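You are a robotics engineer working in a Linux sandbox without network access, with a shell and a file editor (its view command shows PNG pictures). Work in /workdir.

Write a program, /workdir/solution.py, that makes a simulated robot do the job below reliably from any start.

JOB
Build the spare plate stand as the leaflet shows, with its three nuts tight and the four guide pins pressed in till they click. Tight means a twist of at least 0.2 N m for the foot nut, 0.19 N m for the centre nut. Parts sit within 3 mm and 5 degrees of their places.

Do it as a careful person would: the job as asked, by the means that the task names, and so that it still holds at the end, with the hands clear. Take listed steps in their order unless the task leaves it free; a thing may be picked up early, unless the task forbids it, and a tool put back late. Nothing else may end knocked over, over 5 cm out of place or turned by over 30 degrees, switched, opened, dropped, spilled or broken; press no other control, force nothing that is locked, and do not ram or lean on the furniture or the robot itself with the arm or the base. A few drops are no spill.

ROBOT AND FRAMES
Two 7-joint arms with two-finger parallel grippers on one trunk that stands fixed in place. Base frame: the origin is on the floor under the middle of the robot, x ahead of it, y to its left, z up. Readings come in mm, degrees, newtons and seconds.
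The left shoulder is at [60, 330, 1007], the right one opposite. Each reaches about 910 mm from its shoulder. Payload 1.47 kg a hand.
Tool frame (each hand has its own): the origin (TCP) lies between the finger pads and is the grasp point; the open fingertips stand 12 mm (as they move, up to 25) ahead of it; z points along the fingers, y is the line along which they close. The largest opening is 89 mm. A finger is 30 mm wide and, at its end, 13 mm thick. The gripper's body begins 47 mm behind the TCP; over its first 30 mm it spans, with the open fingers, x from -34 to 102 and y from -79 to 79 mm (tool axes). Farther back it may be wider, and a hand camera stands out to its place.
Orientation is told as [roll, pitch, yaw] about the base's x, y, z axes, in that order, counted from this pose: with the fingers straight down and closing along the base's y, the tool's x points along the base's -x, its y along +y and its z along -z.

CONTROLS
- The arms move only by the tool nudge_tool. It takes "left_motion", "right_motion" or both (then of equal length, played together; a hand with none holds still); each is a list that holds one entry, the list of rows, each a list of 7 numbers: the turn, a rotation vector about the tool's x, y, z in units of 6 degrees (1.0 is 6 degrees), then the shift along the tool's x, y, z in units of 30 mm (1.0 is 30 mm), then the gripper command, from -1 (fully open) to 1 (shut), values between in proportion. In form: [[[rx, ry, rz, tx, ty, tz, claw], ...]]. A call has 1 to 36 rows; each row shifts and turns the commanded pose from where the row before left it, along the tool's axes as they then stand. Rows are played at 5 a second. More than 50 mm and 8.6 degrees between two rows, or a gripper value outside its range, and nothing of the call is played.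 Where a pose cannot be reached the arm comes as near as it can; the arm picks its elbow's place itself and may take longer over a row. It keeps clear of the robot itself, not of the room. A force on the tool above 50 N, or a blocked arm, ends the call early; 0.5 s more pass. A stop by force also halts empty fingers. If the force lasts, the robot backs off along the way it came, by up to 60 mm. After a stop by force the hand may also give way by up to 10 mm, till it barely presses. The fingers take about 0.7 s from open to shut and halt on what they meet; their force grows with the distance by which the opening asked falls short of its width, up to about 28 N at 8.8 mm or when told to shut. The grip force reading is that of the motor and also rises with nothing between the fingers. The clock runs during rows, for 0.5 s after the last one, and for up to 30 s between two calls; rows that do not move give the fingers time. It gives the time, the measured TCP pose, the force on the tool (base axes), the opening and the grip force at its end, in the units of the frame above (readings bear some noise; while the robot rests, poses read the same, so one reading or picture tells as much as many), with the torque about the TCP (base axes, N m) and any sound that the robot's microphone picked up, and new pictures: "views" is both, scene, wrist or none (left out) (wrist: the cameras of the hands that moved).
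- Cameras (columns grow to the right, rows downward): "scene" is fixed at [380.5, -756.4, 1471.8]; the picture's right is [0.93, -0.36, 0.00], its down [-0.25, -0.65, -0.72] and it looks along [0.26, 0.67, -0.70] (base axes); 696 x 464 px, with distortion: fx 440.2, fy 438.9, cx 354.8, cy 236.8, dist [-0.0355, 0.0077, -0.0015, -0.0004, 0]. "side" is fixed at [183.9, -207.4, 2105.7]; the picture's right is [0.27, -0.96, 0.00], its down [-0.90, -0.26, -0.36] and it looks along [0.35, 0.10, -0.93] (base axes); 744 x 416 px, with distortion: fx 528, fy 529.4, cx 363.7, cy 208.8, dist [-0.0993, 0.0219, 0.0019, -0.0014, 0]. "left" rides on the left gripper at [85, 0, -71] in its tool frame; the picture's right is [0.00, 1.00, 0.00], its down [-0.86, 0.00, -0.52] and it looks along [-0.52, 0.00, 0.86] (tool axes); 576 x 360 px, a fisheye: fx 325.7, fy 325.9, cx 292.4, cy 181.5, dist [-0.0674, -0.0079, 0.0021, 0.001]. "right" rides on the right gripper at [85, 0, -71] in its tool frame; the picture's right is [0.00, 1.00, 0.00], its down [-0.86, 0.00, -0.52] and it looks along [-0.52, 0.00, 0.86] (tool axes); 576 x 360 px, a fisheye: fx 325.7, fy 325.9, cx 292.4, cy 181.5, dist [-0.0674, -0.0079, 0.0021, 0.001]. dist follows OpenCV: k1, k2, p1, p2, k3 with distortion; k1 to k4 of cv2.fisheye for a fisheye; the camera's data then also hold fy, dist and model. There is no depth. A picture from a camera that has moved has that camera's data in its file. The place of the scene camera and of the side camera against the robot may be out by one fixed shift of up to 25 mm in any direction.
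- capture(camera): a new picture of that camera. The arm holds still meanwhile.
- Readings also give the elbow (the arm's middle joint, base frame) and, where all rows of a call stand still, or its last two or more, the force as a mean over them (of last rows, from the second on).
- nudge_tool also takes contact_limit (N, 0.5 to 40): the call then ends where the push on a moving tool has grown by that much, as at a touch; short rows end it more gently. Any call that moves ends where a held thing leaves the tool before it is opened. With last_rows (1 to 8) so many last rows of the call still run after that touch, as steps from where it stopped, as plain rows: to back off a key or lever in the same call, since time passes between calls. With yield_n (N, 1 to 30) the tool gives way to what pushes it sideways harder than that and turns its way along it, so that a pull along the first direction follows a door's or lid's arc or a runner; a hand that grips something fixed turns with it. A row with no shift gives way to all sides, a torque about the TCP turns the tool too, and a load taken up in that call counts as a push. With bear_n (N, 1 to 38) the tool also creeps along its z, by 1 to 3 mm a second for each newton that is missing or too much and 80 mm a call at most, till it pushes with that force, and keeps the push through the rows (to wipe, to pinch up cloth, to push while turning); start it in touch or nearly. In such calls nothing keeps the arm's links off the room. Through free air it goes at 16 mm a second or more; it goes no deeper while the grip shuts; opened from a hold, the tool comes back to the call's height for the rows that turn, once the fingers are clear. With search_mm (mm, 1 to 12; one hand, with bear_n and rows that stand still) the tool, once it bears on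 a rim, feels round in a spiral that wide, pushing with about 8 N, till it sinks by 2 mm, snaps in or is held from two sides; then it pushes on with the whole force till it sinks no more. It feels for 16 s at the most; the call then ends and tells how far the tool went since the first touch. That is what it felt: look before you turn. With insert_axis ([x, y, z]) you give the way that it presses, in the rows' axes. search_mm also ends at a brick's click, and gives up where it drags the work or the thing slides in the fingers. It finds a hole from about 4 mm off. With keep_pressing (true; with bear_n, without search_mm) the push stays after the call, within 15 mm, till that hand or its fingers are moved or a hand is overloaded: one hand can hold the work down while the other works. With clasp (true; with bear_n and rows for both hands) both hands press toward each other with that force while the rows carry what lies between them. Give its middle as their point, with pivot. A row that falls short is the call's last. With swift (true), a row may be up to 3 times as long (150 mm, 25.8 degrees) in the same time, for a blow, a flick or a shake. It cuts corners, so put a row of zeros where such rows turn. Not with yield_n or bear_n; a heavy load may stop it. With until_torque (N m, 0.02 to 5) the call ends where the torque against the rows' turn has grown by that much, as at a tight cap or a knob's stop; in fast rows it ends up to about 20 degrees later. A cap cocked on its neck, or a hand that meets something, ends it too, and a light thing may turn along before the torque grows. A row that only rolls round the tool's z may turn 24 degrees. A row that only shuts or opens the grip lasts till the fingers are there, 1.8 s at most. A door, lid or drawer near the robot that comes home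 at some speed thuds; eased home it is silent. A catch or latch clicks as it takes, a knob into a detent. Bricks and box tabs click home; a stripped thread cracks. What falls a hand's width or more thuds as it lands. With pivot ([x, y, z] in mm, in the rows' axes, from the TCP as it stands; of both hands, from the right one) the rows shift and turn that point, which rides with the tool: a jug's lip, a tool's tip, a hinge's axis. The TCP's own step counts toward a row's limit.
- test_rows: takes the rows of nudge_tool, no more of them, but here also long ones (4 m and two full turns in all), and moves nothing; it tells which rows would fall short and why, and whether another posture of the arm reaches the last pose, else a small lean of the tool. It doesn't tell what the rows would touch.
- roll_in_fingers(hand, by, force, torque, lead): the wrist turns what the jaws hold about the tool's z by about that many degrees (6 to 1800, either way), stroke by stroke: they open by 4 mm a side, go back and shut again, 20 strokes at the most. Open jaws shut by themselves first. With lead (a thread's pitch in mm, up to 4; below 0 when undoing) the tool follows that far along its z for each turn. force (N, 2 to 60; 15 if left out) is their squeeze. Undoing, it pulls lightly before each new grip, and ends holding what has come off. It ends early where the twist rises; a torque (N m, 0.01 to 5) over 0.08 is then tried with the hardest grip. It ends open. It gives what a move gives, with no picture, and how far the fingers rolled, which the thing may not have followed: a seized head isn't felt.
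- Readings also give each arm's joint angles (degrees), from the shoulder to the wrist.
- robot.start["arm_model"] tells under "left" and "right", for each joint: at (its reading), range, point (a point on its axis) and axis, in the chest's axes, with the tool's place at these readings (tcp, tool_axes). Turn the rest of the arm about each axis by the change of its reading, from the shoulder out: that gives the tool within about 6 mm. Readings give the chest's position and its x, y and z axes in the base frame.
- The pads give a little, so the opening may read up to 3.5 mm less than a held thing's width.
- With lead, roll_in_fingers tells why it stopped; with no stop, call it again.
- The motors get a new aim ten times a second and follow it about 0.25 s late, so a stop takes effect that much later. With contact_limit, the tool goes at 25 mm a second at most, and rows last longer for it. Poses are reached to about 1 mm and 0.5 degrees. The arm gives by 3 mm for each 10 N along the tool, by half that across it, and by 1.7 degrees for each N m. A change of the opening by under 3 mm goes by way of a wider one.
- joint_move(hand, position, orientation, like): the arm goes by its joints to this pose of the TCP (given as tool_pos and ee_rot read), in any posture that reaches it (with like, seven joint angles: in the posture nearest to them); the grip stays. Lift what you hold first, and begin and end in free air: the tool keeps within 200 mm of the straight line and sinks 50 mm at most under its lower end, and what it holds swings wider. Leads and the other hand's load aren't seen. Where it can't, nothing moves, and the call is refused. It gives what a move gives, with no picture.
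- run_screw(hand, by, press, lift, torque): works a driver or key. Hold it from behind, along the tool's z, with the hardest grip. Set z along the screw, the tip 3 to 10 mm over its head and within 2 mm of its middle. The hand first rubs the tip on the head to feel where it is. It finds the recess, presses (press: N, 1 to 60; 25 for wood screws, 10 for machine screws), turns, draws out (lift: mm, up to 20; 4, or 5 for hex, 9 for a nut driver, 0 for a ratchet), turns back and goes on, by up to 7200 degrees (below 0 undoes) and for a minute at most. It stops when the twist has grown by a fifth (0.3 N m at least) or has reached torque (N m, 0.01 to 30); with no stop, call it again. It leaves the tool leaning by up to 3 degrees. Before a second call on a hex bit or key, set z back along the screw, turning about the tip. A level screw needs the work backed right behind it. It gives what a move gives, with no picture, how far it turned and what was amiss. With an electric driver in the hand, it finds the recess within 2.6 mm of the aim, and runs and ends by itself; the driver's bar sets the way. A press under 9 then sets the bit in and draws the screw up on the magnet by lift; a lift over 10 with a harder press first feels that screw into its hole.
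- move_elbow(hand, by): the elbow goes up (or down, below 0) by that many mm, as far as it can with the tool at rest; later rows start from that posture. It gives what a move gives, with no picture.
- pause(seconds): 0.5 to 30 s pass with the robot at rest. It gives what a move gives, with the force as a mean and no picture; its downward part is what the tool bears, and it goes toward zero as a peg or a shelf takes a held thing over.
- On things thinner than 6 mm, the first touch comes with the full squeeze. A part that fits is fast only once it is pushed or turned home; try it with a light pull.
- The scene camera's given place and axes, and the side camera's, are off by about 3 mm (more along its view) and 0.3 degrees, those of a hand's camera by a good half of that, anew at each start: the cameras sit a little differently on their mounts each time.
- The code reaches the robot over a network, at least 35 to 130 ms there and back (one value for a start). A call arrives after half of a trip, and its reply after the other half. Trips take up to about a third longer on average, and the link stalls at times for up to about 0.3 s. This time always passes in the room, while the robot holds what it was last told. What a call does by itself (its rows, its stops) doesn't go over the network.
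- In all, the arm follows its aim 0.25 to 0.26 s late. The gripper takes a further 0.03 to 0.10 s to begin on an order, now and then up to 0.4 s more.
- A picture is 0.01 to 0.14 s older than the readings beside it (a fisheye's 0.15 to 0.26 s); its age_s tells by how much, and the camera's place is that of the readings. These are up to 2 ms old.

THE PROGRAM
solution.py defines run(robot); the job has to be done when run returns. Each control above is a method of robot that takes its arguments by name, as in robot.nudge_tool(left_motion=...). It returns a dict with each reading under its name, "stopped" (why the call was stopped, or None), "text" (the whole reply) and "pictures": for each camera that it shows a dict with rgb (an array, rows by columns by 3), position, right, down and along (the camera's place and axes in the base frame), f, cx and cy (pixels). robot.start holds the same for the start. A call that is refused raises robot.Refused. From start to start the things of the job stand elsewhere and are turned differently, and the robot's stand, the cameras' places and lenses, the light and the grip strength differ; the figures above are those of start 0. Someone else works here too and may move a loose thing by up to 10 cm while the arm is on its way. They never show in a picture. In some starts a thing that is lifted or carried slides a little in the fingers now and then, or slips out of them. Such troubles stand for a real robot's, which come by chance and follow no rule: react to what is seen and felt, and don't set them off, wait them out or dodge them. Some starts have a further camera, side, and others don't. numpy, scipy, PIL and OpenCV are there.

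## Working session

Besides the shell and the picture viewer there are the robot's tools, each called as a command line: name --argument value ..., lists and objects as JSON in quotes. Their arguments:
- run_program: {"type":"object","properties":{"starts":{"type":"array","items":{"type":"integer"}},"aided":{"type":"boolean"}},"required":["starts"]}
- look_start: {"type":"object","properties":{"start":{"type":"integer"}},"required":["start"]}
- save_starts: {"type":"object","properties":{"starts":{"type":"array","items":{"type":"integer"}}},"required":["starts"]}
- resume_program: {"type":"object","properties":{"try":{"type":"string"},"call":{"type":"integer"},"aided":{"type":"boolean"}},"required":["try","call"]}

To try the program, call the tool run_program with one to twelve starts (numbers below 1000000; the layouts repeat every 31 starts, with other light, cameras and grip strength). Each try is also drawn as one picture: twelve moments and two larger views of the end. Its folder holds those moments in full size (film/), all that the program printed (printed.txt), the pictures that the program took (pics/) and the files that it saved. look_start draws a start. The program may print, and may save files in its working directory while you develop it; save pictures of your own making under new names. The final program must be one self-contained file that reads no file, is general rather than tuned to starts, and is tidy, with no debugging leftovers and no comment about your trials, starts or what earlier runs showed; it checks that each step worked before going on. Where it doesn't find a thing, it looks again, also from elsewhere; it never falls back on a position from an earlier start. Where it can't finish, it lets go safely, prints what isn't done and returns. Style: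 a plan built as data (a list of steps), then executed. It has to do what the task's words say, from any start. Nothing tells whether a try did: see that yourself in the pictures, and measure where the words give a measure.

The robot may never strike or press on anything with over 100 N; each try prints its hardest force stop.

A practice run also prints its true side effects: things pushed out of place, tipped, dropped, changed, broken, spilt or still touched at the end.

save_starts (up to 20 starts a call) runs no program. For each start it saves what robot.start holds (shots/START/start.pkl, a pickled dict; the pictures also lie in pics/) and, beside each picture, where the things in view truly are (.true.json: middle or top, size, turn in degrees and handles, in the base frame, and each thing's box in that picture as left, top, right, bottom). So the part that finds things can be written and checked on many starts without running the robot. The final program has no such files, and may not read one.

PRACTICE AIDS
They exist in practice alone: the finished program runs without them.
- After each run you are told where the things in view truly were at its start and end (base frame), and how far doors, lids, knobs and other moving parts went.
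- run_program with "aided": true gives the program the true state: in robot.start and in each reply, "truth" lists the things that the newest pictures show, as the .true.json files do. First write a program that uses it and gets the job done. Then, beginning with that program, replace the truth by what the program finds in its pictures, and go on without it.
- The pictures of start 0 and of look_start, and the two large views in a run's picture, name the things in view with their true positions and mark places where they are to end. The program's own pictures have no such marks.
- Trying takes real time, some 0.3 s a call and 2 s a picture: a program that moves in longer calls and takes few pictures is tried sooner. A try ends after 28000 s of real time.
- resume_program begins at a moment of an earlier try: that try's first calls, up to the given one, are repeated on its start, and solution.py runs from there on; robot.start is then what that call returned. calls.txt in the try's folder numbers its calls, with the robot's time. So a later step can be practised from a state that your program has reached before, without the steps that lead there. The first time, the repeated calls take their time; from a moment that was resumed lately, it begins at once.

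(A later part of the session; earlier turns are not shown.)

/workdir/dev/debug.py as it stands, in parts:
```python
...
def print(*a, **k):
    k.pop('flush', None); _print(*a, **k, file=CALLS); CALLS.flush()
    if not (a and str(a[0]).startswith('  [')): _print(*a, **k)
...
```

run_program --starts '[140,141,142,143,144,145,146,147,148,149,150,151]' --aided false

```text
start 140: the program ran to its end; ended at 1556 s after 709 calls; force stops 0; side effects: none; picture: runs/037_start140/film.png
truly, at the start (base frame, mm): stand column middle [675.0, 238.0, 808.0], turned -3.0 degrees; stand slide middle [716.0, 26.0, 785.0], turned -11.0 degrees; nest carrier middle [557.0, -340.0, 760.0], turned -89.0 degrees; nest rail middle [545.0, 306.0, 748.0], turned -177.0 degrees; nest rail middle [542.0, 117.0, 748.0], turned 96.0 degrees; foot nut middle [634.0, 109.0, 748.0], turned -36.0 degrees; foot nut middle [653.0, -331.0, 748.0], turned -68.0 degrees; centre nut middle [830.0, -41.0, 746.0], turned 35.0 degrees; guide pin middle [479.0, -230.0, 759.0], turned -74.0 degrees; guide pin middle [561.0, -644.0, 759.0], turned -49.0 degrees; guide pin middle [662.0, -506.0, 759.0], turned 44.0 degrees; guide pin middle [481.0, -475.0, 759.0], turned 72.0 degrees; wooden rest middle [557.0, -340.0, 746.0], turned -89.0 degrees; stand base middle [580.0, -125.0, 757.0], turned -90.0 degrees; parts holder middle [580.0, -530.0, 748.0], turned -90.0 degrees
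truly, at the end (base frame, mm): stand column middle [579.0, -125.0, 821.0], turned -90.0 degrees; stand slide middle [579.0, -125.0, 879.0], turned -90.0 degrees; nest carrier middle [579.0, -125.0, 911.0], turned 90.0 degrees; nest rail middle [610.0, -125.0, 921.0], turned 90.0 degrees; nest rail middle [548.0, -125.0, 921.0], turned 90.0 degrees; foot nut middle [579.0, -47.0, 767.0], turned -20.0 degrees; foot nut middle [579.0, -203.0, 767.0], turned -9.0 degrees; centre nut middle [579.0, -125.0, 919.0], turned -29.0 degrees; guide pin middle [529.0, -63.0, 925.0], turned 106.0 degrees; guide pin middle [629.0, -188.0, 924.0], turned -34.0 degrees; guide pin middle [529.0, -187.0, 925.0], turned 73.0 degrees; guide pin middle [630.0, -64.0, 924.0], turned 102.0 degrees; steriliser tin middle [480.0, 702.0, 758.0], turned -90.0 degrees; tin lid middle [480.0, 488.0, 757.0], turned -90.0 degrees
The stand is built.
END call 709 t 1556 real 1749 cpu 124

start 141: the program ran to its end; ended at 1819 s after 859 calls; force stops 0; side effects: none; picture: runs/037_start141/film.png
truly, at the start (base frame, mm): stand column middle [777.0, 324.0, 808.0], turned -136.0 degrees; stand slide middle [687.0, 129.0, 785.0], turned 36.0 degrees; nest carrier middle [506.0, -195.0, 760.0], turned -106.0 degrees; nest rail middle [523.0, 348.0, 748.0], turned 8.0 degrees; nest rail middle [533.0, 229.0, 748.0], turned 54.0 degrees; foot nut middle [633.0, 403.0, 748.0], turned 148.0 degrees; foot nut middle [635.0, -136.0, 748.0], turned -129.0 degrees; centre nut middle [762.0, 45.0, 746.0], turned 72.0 degrees; guide pin middle [454.0, -370.0, 759.0], turned 90.0 degrees; guide pin middle [430.0, -463.0, 759.0], turned 6.0 degrees; guide pin middle [436.0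, -319.0, 759.0], turned 19.0 degrees; guide pin middle [613.0, -232.0, 759.0], turned -95.0 degrees; wooden rest middle [506.0, -195.0, 746.0], turned -106.0 degrees; parts holder middle [530.0, -380.0, 748.0], turned -90.0 degrees; stand base middle [530.0, 25.0, 757.0], turned -90.0 degrees; leaflet middle [783.0, -253.0, 873.0], turned -90.0 degrees
truly, at the end (base frame, mm): stand column middle [528.0, 26.0, 821.0], turned 91.0 degrees; stand slide middle [529.0, 25.0, 879.0], turned -89.0 degrees; nest carrier middle [528.0, 26.0, 911.0], turned -89.0 degrees; nest rail middle [559.0, 26.0, 921.0], turned -89.0 degrees; nest rail middle [497.0, 25.0, 921.0], turned -89.0 degrees; foot nut middle [529.0, -53.0, 767.0], turned 38.0 degrees; foot nut middle [527.0, 103.0, 767.0], turned -119.0 degrees; centre nut middle [529.0, 25.0, 919.0], turned -34.0 degrees; guide pin middle [479.0, -37.0, 925.0], turned -88.0 degrees; guide pin middle [580.0, -36.0, 924.0], turned 7.0 degrees; guide pin middle [578.0, 88.0, 925.0], turned 80.0 degrees; guide pin middle [477.0, 87.0, 925.0], turned 41.0 degrees; tin lid middle [430.0, 638.0, 757.0], turned -90.0 degrees
set the column on the base: the column has shifted in the hand and does not go into its place
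put on the centre nut: the part slipped out of the left hand
The stand is built.
END call 859 t 1819 real 1988 cpu 205

start 142: the program ran to its end; ended at 1586 s after 771 calls; force stops 0; side effects: none; picture: runs/037_start142/film.png
truly, at the start (base frame, mm): stand column middle [755.0, 388.0, 808.0], turned -62.0 degrees; stand slide middle [676.0, 217.0, 785.0], turned -47.0 degrees; nest carrier middle [541.0, -182.0, 760.0], turned -71.0 degrees; nest rail middle [508.0, 287.0, 748.0], turned -7.0 degrees; nest rail middle [476.0, 460.0, 748.0], turned -52.0 degrees; foot nut middle [652.0, 35.0, 748.0], turned 177.0 degrees; foot nut middle [430.0, -7.0, 748.0], turned 170.0 degrees; centre nut middle [725.0, 24.0, 746.0], turned 173.0 degrees; guide pin middle [491.0, -65.0, 759.0], turned 147.0 degrees; guide pin middle [629.0, -353.0, 759.0], turned -126.0 degrees; guide pin middle [641.0, -407.0, 759.0], turned 124.0 degrees; guide pin middle [524.0, -406.0, 759.0], turned -135.0 degrees; wooden rest middle [520.0, -165.0, 746.0], turned -90.0 degrees; parts holder middle [530.0, -330.0, 748.0], turned -90.0 degrees; stand base middle [530.0, 75.0, 757.0], turned -90.0 degrees; leaflet middle [778.0, -242.0, 873.0], turned -91.0 degrees
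truly, at the end (base frame, mm): stand column middle [530.0, 76.0, 821.0], turned -89.0 degrees; stand slide middle [529.0, 75.0, 879.0], turned -89.0 degrees; nest carrier middle [529.0, 76.0, 911.0], turned -90.0 degrees; nest rail middle [498.0, 76.0, 921.0], turned -90.0 degrees; nest rail middle [560.0, 76.0, 921.0], turned 90.0 degrees; foot nut middle [528.0, 153.0, 767.0], turned -171.0 degrees; foot nut middle [530.0, -3.0, 767.0], turned 74.0 degrees; centre nut middle [529.0, 75.0, 919.0], turned 141.0 degrees; guide pin middle [479.0, 137.0, 924.0], turned 102.0 degrees; guide pin middle [579.0, 138.0, 925.0], turned -96.0 degrees; guide pin middle [479.0, 13.0, 924.0], turned 169.0 degrees; guide pin middle [580.0, 14.0, 924.0], turned -97.0 degrees; tin lid middle [430.0, 688.0, 757.0], turned -90.0 degrees
lay rail 2: the part slipped out of the left hand
press in guide pin 3: the part slipped out of the right hand
The stand is built.
END call 771 t 1586 real 1853 cpu 187

start 143: the program ran to its end; ended at 1510 s after 698 calls; force stops 0; side effects: none; picture: runs/037_start143/film.png
truly, at the start (base frame, mm): stand column middle [715.0, 173.0, 808.0], turned -81.0 degrees; stand slide middle [491.0, 119.0, 785.0], turned -143.0 degrees; nest carrier middle [456.0, -315.0, 760.0], turned -95.0 degrees; nest rail middle [539.0, 300.0, 748.0], turned 167.0 degrees; nest rail middle [445.0, 280.0, 748.0], turned 95.0 degrees; foot nut middle [416.0, -124.0, 748.0], turned -93.0 degrees; foot nut middle [743.0, -49.0, 748.0], turned -16.0 degrees; centre nut middle [554.0, -231.0, 746.0], turned 95.0 degrees; guide pin middle [626.0, -536.0, 759.0], turned 177.0 degrees; guide pin middle [623.0, -467.0, 759.0], turned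 162.0 degrees; guide pin middle [615.0, -357.0, 759.0], turned 77.0 degrees; guide pin middle [632.0, -259.0, 759.0], turned 26.0 degrees; wooden rest middle [485.0, -290.0, 746.0], turned -91.0 degrees; stand base middle [530.0, -75.0, 757.0], turned -90.0 degrees; leaflet middle [768.0, -326.0, 873.0], turned -90.0 degrees; parts holder middle [530.0, -480.0, 748.0], turned -90.0 degrees
truly, at the end (base frame, mm): stand column middle [529.0, -75.0, 821.0], turned -90.0 degrees; stand slide middle [530.0, -74.0, 879.0], turned 90.0 degrees; nest carrier middle [530.0, -75.0, 911.0], turned -91.0 degrees; nest rail middle [561.0, -75.0, 921.0], turned 89.0 degrees; nest rail middle [498.0, -74.0, 921.0], turned 89.0 degrees; foot nut middle [529.0, 3.0, 767.0], turned 68.0 degrees; foot nut middle [529.0, -153.0, 767.0], turned 84.0 degrees; centre nut middle [530.0, -74.0, 919.0], turned 59.0 degrees; guide pin middle [579.0, -137.0, 924.0], turned 177.0 degrees; guide pin middle [479.0, -136.0, 924.0], turned -170.0 degrees; guide pin middle [580.0, -13.0, 924.0], turned 92.0 degrees; guide pin middle [480.0, -12.0, 925.0], turned 146.0 degrees; tin lid middle [430.0, 538.0, 757.0], turned -90.0 degrees; steriliser tin middle [430.0, 752.0, 758.0], turned -90.0 degrees
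The stand is built.
END call 698 t 1510 real 1828 cpu 246

start 144: the program ran to its end; ended at 1418 s after 670 calls; force stops 0; side effects: none; picture: runs/037_start144/film.png
truly, at the start (base frame, mm): stand column middle [626.0, 224.0, 808.0], turned -89.0 degrees; stand slide middle [736.0, 214.0, 785.0], turned -21.0 degrees; nest carrier middle [520.0, -315.0, 760.0], turned -90.0 degrees; nest rail middle [504.0, 337.0, 748.0], turned -173.0 degrees; nest rail middle [516.0, 139.0, 748.0], turned -96.0 degrees; foot nut middle [464.0, 238.0, 748.0], turned -92.0 degrees; foot nut middle [670.0, 55.0, 748.0], turned 121.0 degrees; centre nut middle [425.0, -227.0, 746.0], turned 102.0 degrees; guide pin middle [614.0, -306.0, 759.0], turned 109.0 degrees; guide pin middle [629.0, -349.0, 759.0], turned 63.0 degrees; guide pin middle [610.0, -428.0, 759.0], turned 118.0 degrees; guide pin middle [457.0, -451.0, 759.0], turned -145.0 degrees; stand base middle [530.0, -75.0, 757.0], turned -90.0 degrees; tin lid middle [430.0, 538.0, 757.0], turned -90.0 degrees; wooden rest middle [520.0, -315.0, 746.0], turned -90.0 degrees
truly, at the end (base frame, mm): stand column middle [530.0, -75.0, 821.0], turned -90.0 degrees; stand slide middle [530.0, -75.0, 879.0], turned -90.0 degrees; nest carrier middle [530.0, -74.0, 911.0], turned -90.0 degrees; nest rail middle [561.0, -74.0, 921.0], turned 89.0 degrees; nest rail middle [499.0, -74.0, 921.0], turned -91.0 degrees; foot nut middle [529.0, -153.0, 767.0], turned -2.0 degrees; foot nut middle [530.0, 3.0, 767.0], turned -44.0 degrees; centre nut middle [530.0, -75.0, 919.0], turned 101.0 degrees; guide pin middle [480.0, -12.0, 925.0], turned -132.0 degrees; guide pin middle [581.0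, -13.0, 924.0], turned 32.0 degrees; guide pin middle [580.0, -137.0, 924.0], turned 103.0 degrees; guide pin middle [479.0, -136.0, 924.0], turned -116.0 degrees; tin lid middle [430.0, 538.0, 757.0], turned -90.0 degrees; steriliser tin middle [430.0, 752.0, 758.0], turned -90.0 degrees
The stand is built.
END call 670 t 1418 real 1663 cpu 116

start 145: the program ran to its end; ended at 1582 s after 745 calls; force stops 0; side effects: none; picture: runs/037_start145/film.png
truly, at the start (base frame, mm): stand column middle [703.0, 82.0, 808.0], turned -170.0 degrees; stand slide middle [695.0, -73.0, 785.0], turned 37.0 degrees; nest carrier middle [491.0, -377.0, 760.0], turned -83.0 degrees; nest rail middle [524.0, 161.0, 748.0], turned 83.0 degrees; nest rail middle [683.0, 246.0, 748.0], turned -110.0 degrees; foot nut middle [480.0, 59.0, 748.0], turned 70.0 degrees; foot nut middle [422.0, -240.0, 748.0], turned -88.0 degrees; centre nut middle [636.0, 9.0, 746.0], turned 3.0 degrees; guide pin middle [435.0, -198.0, 759.0], turned -143.0 degrees; guide pin middle [599.0, -419.0, 759.0], turned -117.0 degrees; guide pin middle [520.0, -606.0, 759.0], turned -122.0 degrees; guide pin middle [622.0, -276.0, 759.0], turned 156.0 degrees; stand base middle [530.0, -125.0, 757.0], turned -90.0 degrees; wooden rest middle [491.0, -377.0, 746.0], turned -83.0 degrees; tin lid middle [430.0, 488.0, 757.0], turned -90.0 degrees
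truly, at the end (base frame, mm): stand column middle [529.0, -124.0, 821.0], turned 90.0 degrees; stand slide middle [530.0, -124.0, 879.0], turned 90.0 degrees; nest carrier middle [529.0, -124.0, 911.0], turned 90.0 degrees; nest rail middle [499.0, -124.0, 921.0], turned 90.0 degrees; nest rail middle [561.0, -124.0, 921.0], turned 90.0 degrees; foot nut middle [529.0, -47.0, 767.0], turned 180.0 degrees; foot nut middle [529.0, -203.0, 767.0], turned 95.0 degrees; centre nut middle [530.0, -124.0, 919.0], turned 43.0 degrees; guide pin middle [480.0, -62.0, 925.0], turned -130.0 degrees; guide pin middle [479.0, -186.0, 924.0], turned -86.0 degrees; guide pin middle [580.0, -186.0, 925.0], turned -121.0 degrees; guide pin middle [580.0, -62.0, 925.0], turned -158.0 degrees; steriliser tin middle [430.0, 702.0, 758.0], turned -90.0 degrees; tin lid middle [430.0, 488.0, 757.0], turned -90.0 degrees
The stand is built.
END call 745 t 1582 real 1848 cpu 157

start 146: the program ran to its end; ended at 1390 s after 641 calls; force stops 0; side effects: none; picture: runs/037_start146/film.png
truly, at the start (base frame, mm): stand column middle [853.0, 200.0, 808.0], turned 34.0 degrees; stand slide middle [754.0, 19.0, 785.0], turned 82.0 degrees; nest carrier middle [673.0, -355.0, 755.0], turned 34.0 degrees; nest rail middle [717.0, 284.0, 748.0], turned -89.0 degrees; nest rail middle [552.0, 304.0, 748.0], turned 73.0 degrees; foot nut middle [540.0, -283.0, 748.0], turned -38.0 degrees; foot nut middle [608.0, 140.0, 748.0], turned 17.0 degrees; centre nut middle [726.0, -510.0, 746.0], turned -150.0 degrees; guide pin middle [545.0, -420.0, 759.0], turned -88.0 degrees; guide pin middle [519.0, -380.0, 759.0], turned 176.0 degrees; guide pin middle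 [699.0, -592.0, 759.0], turned 82.0 degrees; guide pin middle [550.0, -463.0, 759.0], turned -141.0 degrees; tin lid middle [530.0, 488.0, 757.0], turned -90.0 degrees; stand base middle [630.0, -125.0, 757.0], turned -90.0 degrees
truly, at the end (base frame, mm): stand column middle [629.0, -125.0, 821.0], turned -89.0 degrees; stand slide middle [629.0, -125.0, 879.0], turned 91.0 degrees; nest carrier middle [630.0, -125.0, 911.0], turned 91.0 degrees; nest rail middle [599.0, -126.0, 921.0], turned -89.0 degrees; nest rail middle [660.0, -125.0, 921.0], turned 91.0 degrees; foot nut middle [629.0, -203.0, 767.0], turned -147.0 degrees; foot nut middle [628.0, -47.0, 767.0], turned 103.0 degrees; centre nut middle [629.0, -125.0, 919.0], turned -138.0 degrees; guide pin middle [679.0, -63.0, 925.0], turned -44.0 degrees; guide pin middle [579.0, -64.0, 925.0], turned -36.0 degrees; guide pin middle [681.0, -187.0, 925.0], turned -112.0 degrees; guide pin middle [580.0, -188.0, 924.0], turned -110.0 degrees
The stand is built.
END call 641 t 1390 real 1638 cpu 119

start 147: the program ran to its end; ended at 1754 s after 812 calls; force stops 0; side effects: none; picture: runs/037_start147/film.png
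truly, at the start (base frame, mm): stand column middle [690.0, 269.0, 808.0], turned 83.0 degrees; stand slide middle [475.0, 189.0, 785.0], turned -36.0 degrees; nest carrier middle [506.0, -266.0, 760.0], turned -103.0 degrees; nest rail middle [698.0, 17.0, 748.0], turned -10.0 degrees; nest rail middle [489.0, 328.0, 748.0], turned 46.0 degrees; foot nut middle [592.0, 134.0, 748.0], turned 5.0 degrees; foot nut middle [620.0, -222.0, 748.0], turned 51.0 degrees; centre nut middle [563.0, 212.0, 746.0], turned 69.0 degrees; guide pin middle [615.0, -501.0, 759.0], turned -157.0 degrees; guide pin middle [433.0, -446.0, 759.0], turned 7.0 degrees; guide pin middle [621.0, -357.0, 759.0], turned 13.0 degrees; guide pin middle [487.0, -545.0, 759.0], turned -172.0 degrees; wooden rest middle [506.0, -266.0, 746.0], turned -103.0 degrees; stand base middle [530.0, -25.0, 757.0], turned -90.0 degrees; parts holder middle [530.0, -430.0, 748.0], turned -90.0 degrees; leaflet middle [763.0, -275.0, 873.0], turned -91.0 degrees
truly, at the end (base frame, mm): stand column middle [529.0, -25.0, 821.0], turned -90.0 degrees; stand slide middle [529.0, -24.0, 879.0], turned -90.0 degrees; nest carrier middle [529.0, -24.0, 911.0], turned -90.0 degrees; nest rail middle [498.0, -24.0, 921.0], turned -90.0 degrees; nest rail middle [560.0, -24.0, 921.0], turned -90.0 degrees; foot nut middle [529.0, -103.0, 767.0], turned 89.0 degrees; foot nut middle [527.0, 53.0, 767.0], turned -120.0 degrees; centre nut middle [529.0, -24.0, 919.0], turned 22.0 degrees; guide pin middle [479.0, -86.0, 925.0], turned 38.0 degrees; guide pin middle [579.0, 38.0, 925.0], turned -158.0 degrees; guide pin middle [478.0, 38.0, 925.0], turned -137.0 degrees; guide pin middle [579.0, -86.0, 924.0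], turned -159.0 degrees; tin lid middle [430.0, 588.0, 757.0], turned -90.0 degrees; steriliser tin middle [430.0, 802.0, 758.0], turned -90.0 degrees
make room for the foot nuts: the part slipped out of the left hand
lay the carrier on the slide: the part slipped out of the left hand
The stand is built.
END call 812 t 1754 real 1953 cpu 178

start 148: the program ran to its end; ended at 1506 s after 731 calls; force stops 0; side effects: none; picture: runs/037_start148/film.png
truly, at the start (base frame, mm): stand column middle [722.0, 279.0, 808.0], turned -74.0 degrees; stand slide middle [876.0, 122.0, 785.0], turned -155.0 degrees; nest carrier middle [599.0, -275.0, 760.0], turned -86.0 degrees; nest rail middle [552.0, 382.0, 748.0], turned -49.0 degrees; nest rail middle [642.0, 400.0, 748.0], turned -92.0 degrees; foot nut middle [736.0, -139.0, 748.0], turned -67.0 degrees; foot nut middle [566.0, 174.0, 748.0], turned 23.0 degrees; centre nut middle [761.0, 103.0, 746.0], turned -63.0 degrees; guide pin middle [703.0, -442.0, 759.0], turned -24.0 degrees; guide pin middle [709.0, -296.0, 759.0], turned 4.0 degrees; guide pin middle [592.0, -515.0, 759.0], turned 149.0 degrees; guide pin middle [733.0, -181.0, 759.0], turned 84.0 degrees; stand base middle [630.0, -25.0, 757.0], turned -90.0 degrees; wooden rest middle [599.0, -275.0, 746.0], turned -86.0 degrees
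truly, at the end (base frame, mm): stand column middle [628.0, -25.0, 821.0], turned -89.0 degrees; stand slide middle [628.0, -24.0, 879.0], turned 90.0 degrees; nest carrier middle [628.0, -25.0, 911.0], turned -90.0 degrees; nest rail middle [597.0, -25.0, 921.0], turned -90.0 degrees; nest rail middle [659.0, -24.0, 921.0], turned 91.0 degrees; foot nut middle [629.0, -103.0, 767.0], turned -65.0 degrees; foot nut middle [628.0, 53.0, 767.0], turned 162.0 degrees; centre nut middle [628.0, -24.0, 919.0], turned -92.0 degrees; guide pin middle [579.0, -87.0, 924.0], turned -10.0 degrees; guide pin middle [678.0, 38.0, 925.0], turned 34.0 degrees; guide pin middle [679.0, -86.0, 924.0], turned 150.0 degrees; guide pin middle [578.0, 37.0, 924.0], turned 69.0 degrees; tin lid middle [530.0, 588.0, 757.0], turned -90.0 degrees
The stand is built.
END call 731 t 1506 real 1711 cpu 122

start 149: the program ran to its end; ended at 1752 s after 857 calls; force stops 0; side effects: none; picture: runs/037_start149/film.png
truly, at the start (base frame, mm): stand column middle [742.0, 330.0, 808.0], turned -131.0 degrees; stand slide middle [500.0, 224.0, 785.0], turned 82.0 degrees; nest carrier middle [576.0, -244.0, 757.0], turned -176.0 degrees; nest rail middle [554.0, 318.0, 748.0], turned -91.0 degrees; nest rail middle [604.0, 277.0, 748.0], turned 101.0 degrees; foot nut middle [659.0, 185.0, 748.0], turned -65.0 degrees; foot nut middle [711.0, 104.0, 748.0], turned -94.0 degrees; centre nut middle [548.0, -121.0, 746.0], turned -4.0 degrees; guide pin middle [646.0, -345.0, 759.0], turned 101.0 degrees; guide pin middle [449.0, -144.0, 759.0], turned 165.0 degrees; guide pin middle [537.0, -474.0, 759.0], turned -15.0 degrees; guide pin middle [442.0, -437.0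, 759.0], turned 91.0 degrees; wooden rest middle [530.0, -217.0, 746.0], turned -89.0 degrees; stand base middle [530.0, 25.0, 757.0], turned -90.0 degrees; parts holder middle [530.0, -380.0, 748.0], turned -90.0 degrees; leaflet middle [784.0, -265.0, 873.0], turned -90.0 degrees
truly, at the end (base frame, mm): stand column middle [528.0, 26.0, 821.0], turned 90.0 degrees; stand slide middle [528.0, 26.0, 879.0], turned -90.0 degrees; nest carrier middle [528.0, 26.0, 911.0], turned -90.0 degrees; nest rail middle [559.0, 25.0, 921.0], turned 90.0 degrees; nest rail middle [497.0, 26.0, 921.0], turned 90.0 degrees; foot nut middle [528.0, 103.0, 767.0], turned 54.0 degrees; foot nut middle [528.0, -53.0, 767.0], turned 66.0 degrees; centre nut middle [528.0, 26.0, 919.0], turned 23.0 degrees; guide pin middle [579.0, 87.0, 924.0], turned 133.0 degrees; guide pin middle [478.0, 88.0, 925.0], turned -178.0 degrees; guide pin middle [578.0, -37.0, 925.0], turned -15.0 degrees; guide pin middle [477.0, -36.0, 925.0], turned -75.0 degrees; tin lid middle [431.0, 641.0, 757.0], turned -90.0 degrees
set the column on the base: the part slipped out of the left hand
set the column on the base: the left arm was stopped in row 20 (left hand): the arm was blocked (forearm on something outside); the commanded pose is now the measured one
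make room for the foot nuts: the part slipped out of the left hand
lay rail 2: the part slipped out of the left hand
press in guide pin 2: the part slipped out of the right hand
The stand is built.
END call 857 t 1752 real 1933 cpu 194

start 150: the program ran to its end; ended at 1487 s after 698 calls; force stops 0; side effects: none; picture: runs/037_start150/film.png
truly, at the start (base frame, mm): stand column middle [844.0, 35.0, 808.0], turned -149.0 degrees; stand slide middle [582.0, 78.0, 785.0], turned 90.0 degrees; nest carrier middle [679.0, -369.0, 756.0], turned -20.0 degrees; nest rail middle [760.0, 194.0, 748.0], turned -97.0 degrees; nest rail middle [622.0, 260.0, 748.0], turned -61.0 degrees; foot nut middle [816.0, -159.0, 748.0], turned 101.0 degrees; foot nut middle [658.0, 106.0, 748.0], turned -56.0 degrees; centre nut middle [535.0, -119.0, 746.0], turned -97.0 degrees; guide pin middle [697.0, -572.0, 759.0], turned 170.0 degrees; guide pin middle [529.0, -470.0, 759.0], turned -67.0 degrees; guide pin middle [590.0, -611.0, 759.0], turned -149.0 degrees; guide pin middle [547.0, -346.0, 759.0], turned -166.0 degrees; stand base middle [630.0, -125.0, 757.0], turned -90.0 degrees; wooden rest middle [616.0, -381.0, 746.0], turned -92.0 degrees
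truly, at the end (base frame, mm): stand column middle [628.0, -124.0, 821.0], turned -90.0 degrees; stand slide middle [629.0, -124.0, 879.0], turned 90.0 degrees; nest carrier middle [629.0, -124.0, 911.0], turned 90.0 degrees; nest rail middle [598.0, -124.0, 921.0], turned -90.0 degrees; nest rail middle [660.0, -124.0, 921.0], turned -90.0 degrees; foot nut middle [629.0, -203.0, 767.0], turned 142.0 degrees; foot nut middle [629.0, -47.0, 767.0], turned 109.0 degrees; centre nut middle [629.0, -124.0, 919.0], turned 125.0 degrees; guide pin middle [578.0, -186.0, 925.0], turned -25.0 degrees; guide pin middle [679.0, -62.0, 924.0], turned -38.0 degrees; guide pin middle [679.0, -186.0, 924.0], turned -150.0 degrees; guide pin middle [579.0, -62.0, 925.0], turned -17.0 degrees
The stand is built.
END call 698 t 1487 real 1661 cpu 126

start 151: the program ran to its end; ended at 1497 s after 707 calls; force stops 0; side effects: none; picture: runs/037_start151/film.png
truly, at the start (base frame, mm): stand column middle [723.0, 123.0, 808.0], turned -180.0 degrees; stand slide middle [551.0, 198.0, 785.0], turned -8.0 degrees; nest carrier middle [567.0, -260.0, 760.0], turned -99.0 degrees; nest rail middle [463.0, 243.0, 748.0], turned -88.0 degrees; nest rail middle [514.0, 313.0, 748.0], turned -96.0 degrees; foot nut middle [618.0, 365.0, 748.0], turned 72.0 degrees; foot nut middle [652.0, 221.0, 748.0], turned 58.0 degrees; centre nut middle [442.0, -184.0, 746.0], turned -112.0 degrees; guide pin middle [614.0, -436.0, 759.0], turned -33.0 degrees; guide pin middle [582.0, -507.0, 759.0], turned 98.0 degrees; guide pin middle [438.0, -126.0, 759.0], turned 18.0 degrees; guide pin middle [474.0, -522.0, 759.0], turned 164.0 degrees; stand base middle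 [530.0, -25.0, 757.0], turned -90.0 degrees; wooden rest middle [567.0, -260.0, 746.0], turned -99.0 degrees; parts holder middle [530.0, -430.0, 748.0], turned -90.0 degrees; leaflet middle [784.0, -315.0, 873.0], turned -90.0 degrees
truly, at the end (base frame, mm): stand column middle [529.0, -25.0, 821.0], turned 91.0 degrees; stand slide middle [529.0, -25.0, 879.0], turned -90.0 degrees; nest carrier middle [529.0, -25.0, 911.0], turned -90.0 degrees; nest rail middle [498.0, -25.0, 921.0], turned -90.0 degrees; nest rail middle [560.0, -25.0, 921.0], turned 90.0 degrees; foot nut middle [529.0, -103.0, 767.0], turned -35.0 degrees; foot nut middle [527.0, 53.0, 767.0], turned 117.0 degrees; centre nut middle [529.0, -25.0, 919.0], turned -109.0 degrees; guide pin middle [580.0, 36.0, 925.0], turned 12.0 degrees; guide pin middle [478.0, -87.0, 924.0], turned 114.0 degrees; guide pin middle [479.0, 37.0, 924.0], turned -15.0 degrees; guide pin middle [579.0, -88.0, 925.0], turned 178.0 degrees; tin lid middle [430.0, 588.0, 757.0], turned -90.0 degrees; steriliser tin middle [430.0, 802.0, 758.0], turned -90.0 degrees
The stand is built.
END call 707 t 1496 real 1777 cpu 133
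```

```bash
cd /workdir && grep -c "leant" runs/037_*/trace.txt; for s in 140 141 142 143 144 145 146 147 148 149 150 151; do echo "$s clicks: $(grep -c 'pressed .* 1$' runs/037_start$s/trace.txt) drops: $(grep -c DROP runs/037_start$s/trace.txt)  twists: $(grep twists runs/037_start$s/trace.txt | awk '{print}' | sed 's/.*twists//' | python3 -c "
import sys,re
print([max(map(float,re.findall(r'-?\d+\.\d*',l.split('[')[1]))) for l in sys.stdin])")"; done; grep -n "blocked" -B22 -A12 runs/037_start149/trace.txt | cut -c1-250 | head -70
```

```text
runs/037_start140/trace.txt:0
runs/037_start141/trace.txt:0
runs/037_start142/trace.txt:0
runs/037_start143/trace.txt:0
runs/037_start144/trace.txt:0
runs/037_start145/trace.txt:0
runs/037_start146/trace.txt:0
runs/037_start147/trace.txt:0
runs/037_start148/trace.txt:0
runs/037_start149/trace.txt:4
runs/037_start150/trace.txt:0
runs/037_start151/trace.txt:0
140 clicks: 4 drops: 0  twists: [0.03, 0.31, 0.32, 0.3, 0.27]
141 clicks: 4 drops: 1  twists: [0.4, 0.44, 0.33]
142 clicks: 4 drops: 2  twists: [0.05, 0.46, 0.06, 0.42, 0.33]
143 clicks: 4 drops: 0  twists: [0.07, 0.38, 0.44, 0.36]
144 clicks: 4 drops: 0  twists: [0.05, 0.34, 0.31, 0.27, 0.26]
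145 clicks: 4 drops: 0  twists: [0.26, 0.31, 0.22, 0.21, 0.23, 0.28]
146 clicks: 4 drops: 0  twists: [0.41, 0.38, 0.28]
147 clicks: 4 drops: 2  twists: [0.38, 0.35, 0.29]
148 clicks: 4 drops: 0  twists: [0.36, 0.31, 0.24, 0.28]
149 clicks: 4 drops: 4  twists: [0.38, 0.4, 0.35]
150 clicks: 4 drops: 0  twists: [0.33, 0.02, 0.39, 0.33]
151 clicks: 4 drops: 0  twists: [0.03, 0.06, 0.1, 0.37, 0.37, 0.22]
84-72 158.4 move_ l {'by': 150} [500.4, 41.6, 937.9] [0.1, 31.1, 146.9] F[0.5, 0.1, -0.1] T[0.0, 0.03, -0.02] w88.7 0.1 J[-1, -3, 35]  ['left hand out of reach, approached as far as the arm can: row 1']
85-73 159.5 pause l {'seconds': 0.5} [500.4, 41.7, 937.9] [0.1, 31.1, 146.9] F[-0.4, 0.5, -0.2] T[-0.01, 0.01, 0.04] w88.7 0.1 J[-1, -3, 35]  
86-75 162.4 nudge l10  [531.8, -3.1, 940.8] [0.2, 12.2, 87.1] F[-0.2, -0.6, -0.1] T[-0.01, 0.01, -0.01] w88.7 0.0 J[3, 20, 33]  
87-76 163.3 move_ l {'by': 150} [531.4, -4.1, 940.4] [0.2, 12.1, 87.0] F[0.1, -0.6, -0.2] T[-0.02, 0.02, -0.02] w88.7 0.1 J[3, 20, 33]  ['left hand out of reach, approached as far as the arm can: row 1']
88-77 164.3 pause l {'seconds': 0.5} [531.4, -4.1, 940.5] [0.2, 12.1, 87.0] F[0.4, 0.3, -0.6] T[-0.03, -0.02, 0.02] w88.7 0.0 J[3, 20, 33]  
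89-  [78 164] fit examine confirm column [531.39  25.48 753.     0.19  -0.09  89.9 ] change [ 1.03  0.06 -0.    0.09  0.19 -0.04] sup 0.24
90-  [78 164] confirm column 0.24 1.53 [0.15 0.   0.04]
91-  [78 164] discover examine 3 ['column'] -> column lying flat [627.  31. 747.   0.   6.   3.] cpu 22.31
92-  [78 164] plan tip left column lying flat [626.59  30.89 746.89   0.12   5.7    3.03] lean 0.0 cost 2.5 goal [780.35 270.6  809.12] cpu 0.68
93-79 192.2 nudge l18  [633.5, 30.5, 828.3] [-0.3, -5.5, -177.0] F[-0.5, -0.3, 0.0] T[0.02, 0.01, -0.03] w88.7 0.1 J[21, 48, 10]  
94-80 193.2 pause l {'seconds': 0.5} [633.0, 30.3, 829.2] [-0.2, -5.5, -177.0] F[0.5, 0.5, -0.7] T[0.01, -0.01, 0.01] w88.7 0.0 J[21, 48, 10]  
95-  [81 193] fit still_there fit column lying flat [626.12  31.31 746.35  -0.1    5.07   3.03] change [-0.47  0.42 -0.55 -0.19 -0.64  0.02] sup 0.96
96-82 195.3 nudge l3 {'contact_limit': 8} [633.5, 32.6, 799.2] [-0.1, -5.1, -177.0] F[0.0, -0.1, -0.6] T[0.0, -0.02, -0.02] w88.7 0.1 J[20, 49, 10]  
97-83 196.9 nudge l2 {'contact_limit': 8} [632.8, 30.5, 773.3] [0.4, -5.3, -177.1] F[0.1, -0.1, 0.1] T[-0.01, 0.03, 0.04] w88.7 0.0 J[20, 52, 10]  
98-84 198.0 pause l {'seconds': 0.5} [632.7, 30.8, 773.4] [0.4, -5.3, -177.1] F[-0.4, 0.3, 0.1] T[0.0, 0.0, -0.01] w88.7 0.1 J[20, 52, 10]  
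99-  [85 198] fit still_there fit column lying flat [626.35  31.03 746.66  -0.08   5.39   3.09] change [ 0.23 -0.29  0.32  0.01  0.32  0.06] sup 0.81
100-  [85 198] fit still_there fit column lying flat [626.07  31.24 747.01   0.33   5.79   2.98] change [-0.05 -0.07  0.67  0.39  0.74 -0.09] sup 0.76
101-86 199.1 nudge l1  [633.4, 31.3, 768.9] [0.0, -5.2, -176.7] F[-0.3, 0.5, 0.2] T[-0.02, 0.01, -0.01] w88.7 0.1 J[21, 52, 9]  
102-87 200.7 nudge l1  [633.4, 31.0, 770.1] [0.1, -5.2, -176.7] F[0.1, -0.9, 0.0] T[-0.14, -0.46, -0.03] w81.3 27.9 J[21, 52, 9]  
103-88 201.8 pause l {'seconds': 0.5} [633.5, 31.0, 770.0] [0.1, -5.2, -176.7] F[-1.6, 1.2, 2.1] T[-0.21, 0.29, -0.18] w81.0 27.6 J[21, 52, 9]  
104-  [89 202] fit carry_out take column lying flat [626.39  30.77 746.51  -0.12   5.45   3.26] change [ 0.01  0.23 -0.16 -0.02  0.06 -0.04] sup 0.81
105-90 203.2 nudge l3  [633.3, 30.7, 793.5] [0.0, -5.1, -176.7] F[-0.4, 0.6, -5.0] T[0.02, -0.14, 0.02] w81.0 27.9 J[21, 50, 9]  
106:91 208.1 nudge l20  [771.4, 294.9, 878.4] [-172.8, 86.6, -53.4] F[-0.1, -1.2, -5.6] T[0.06, 0.03, 0.01] w81.0 28.0 J[-60, 115, 96] STOP row 20 (left): the arm was blocked (forearm on something outside) ['the left forearm leant on something, up to
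107:set the column on the base: the left arm was stopped in row 20 (left hand): the arm was blocked (forearm on something outside); the commanded pose is now the measured one
108-92 208.8 nudge l1  [771.2, 294.2, 874.5] [-173.3, 86.6, -53.9] F[-0.8, -0.4, -4.9] T[0.05, 0.02, 0.02] w81.0 27.7 J[-60, 115, 94]  ['the left forearm leant on something, up to 30 N', 'hardest press of base, trunk or arm so far: 47 N']
109-93 209.6 nudge l1  [771.2, 294.1, 874.1] [-173.0, 86.7, -53.6] F[0.3, 0.2, -4.6] T[-0.01, 0.01, 0.02] w81.0 27.7 J[-60, 115, 94]  ['the left forearm leant on something, up to 6 N', 'hardest press of base, trunk or arm so far: 47 N']
110-94 210.5 nudge l2  [771.7, 293.3, 889.2] [-173.4, 86.6, -54.0] F[0.7, 0.0, -4.4] T[0.04, -0.03, 0.02] w81.0 27.9 J[-60, 111, 93]  ['the left forearm leant on something, up to 6 N', 'hardest press of base, trunk or arm so far: 47 N']
111-95 214.9 nudge l19  [635.2, 31.8, 816.8] [0.0, -4.8, -176.5] F[-0.1, -1.0, -3.7] T[-0.02, -0.13, -0.03] w81.0 27.5 J[33, 48, -11]  ['hardest press of base, trunk or arm so far: 47 N']
112-96 216.0 pause l {'seconds': 0.5} [634.4, 31.7, 815.8] [0.1, -5.4, -176.6] F[0.1, -0.2, -5.3] T[0.02, -0.13, 0.01] w81.0 28.1 J[33, 49, -10]  ['hardest press of base, trunk or arm so far: 47 N']
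113-  [97 216] load column lying flat change [-0.18  0.17 -3.11 -0.07  3.63 -0.05] sup 0.9 mid [628.39  31.38 817.33]
114-98 221.1 nudge l2 {'contact_limit': 8} [633.3, 31.4, 794.6] [0.2, -8.4, -176.6] F[-0.2, -0.8, -5.0] T[0.03, -0.12, -0.02] w81.0 28.4 J[32, 53, -9]  ['hardest press of base, trunk or arm so far: 47 N']
115-99 222.2 nudge l1 {'contact_limit': 8} [635.9, 30.3, 780.4] [0.2, -9.1, -176.6] F[0.5, -0.4, -4.3] T[0.0, -0.12, 0.01] w81.0 27.8 J[31, 55, -9]  ['hardest press of base, trunk or arm so far: 47 N']
116-100 223.6 nudge l4 {'contact_limit': 4} [635.9, 31.9, 772.4] [0.1, -9.1, -176.6] F[0.6, -0.4, -4.9] T[-0.01, -0.12, 0.0] w81.0 27.7 J[31, 56, -9] STOP row 4 (left): contact; the commanded pose now lies on the row's line, as far along as the tool 
117-101 224.4 nudge l1  [635.6, 30.7, 772.4] [0.1, -9.1, -176.5] F[0.8, 0.1, -2.8] T[-0.01, -0.26, 0.0] w81.0 27.8 J[31, 56, -9]  ['hardest press of base, trunk or arm so far: 47 N']
118-102 225.4 nudge l1  [635.7, 31.1, 771.8] [0.3, -8.6, -176.6] F[0.3, -0.4, 0.0] T[0.0, 0.02, -0.02] w88.8 0.0 J[31, 55, -9]  ['hardest press of base, trunk or arm so far: 47 N']
119-103 226.9 nudge l4  [635.9, 29.4, 838.8] [0.3, -8.6, -176.6] F[-0.2, 0.1, -0.4] T[0.01, -0.01, -0.01] w88.8 0.1 J[31, 51, -9]  ['hardest press of base, trunk or arm so far: 47 N']
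```

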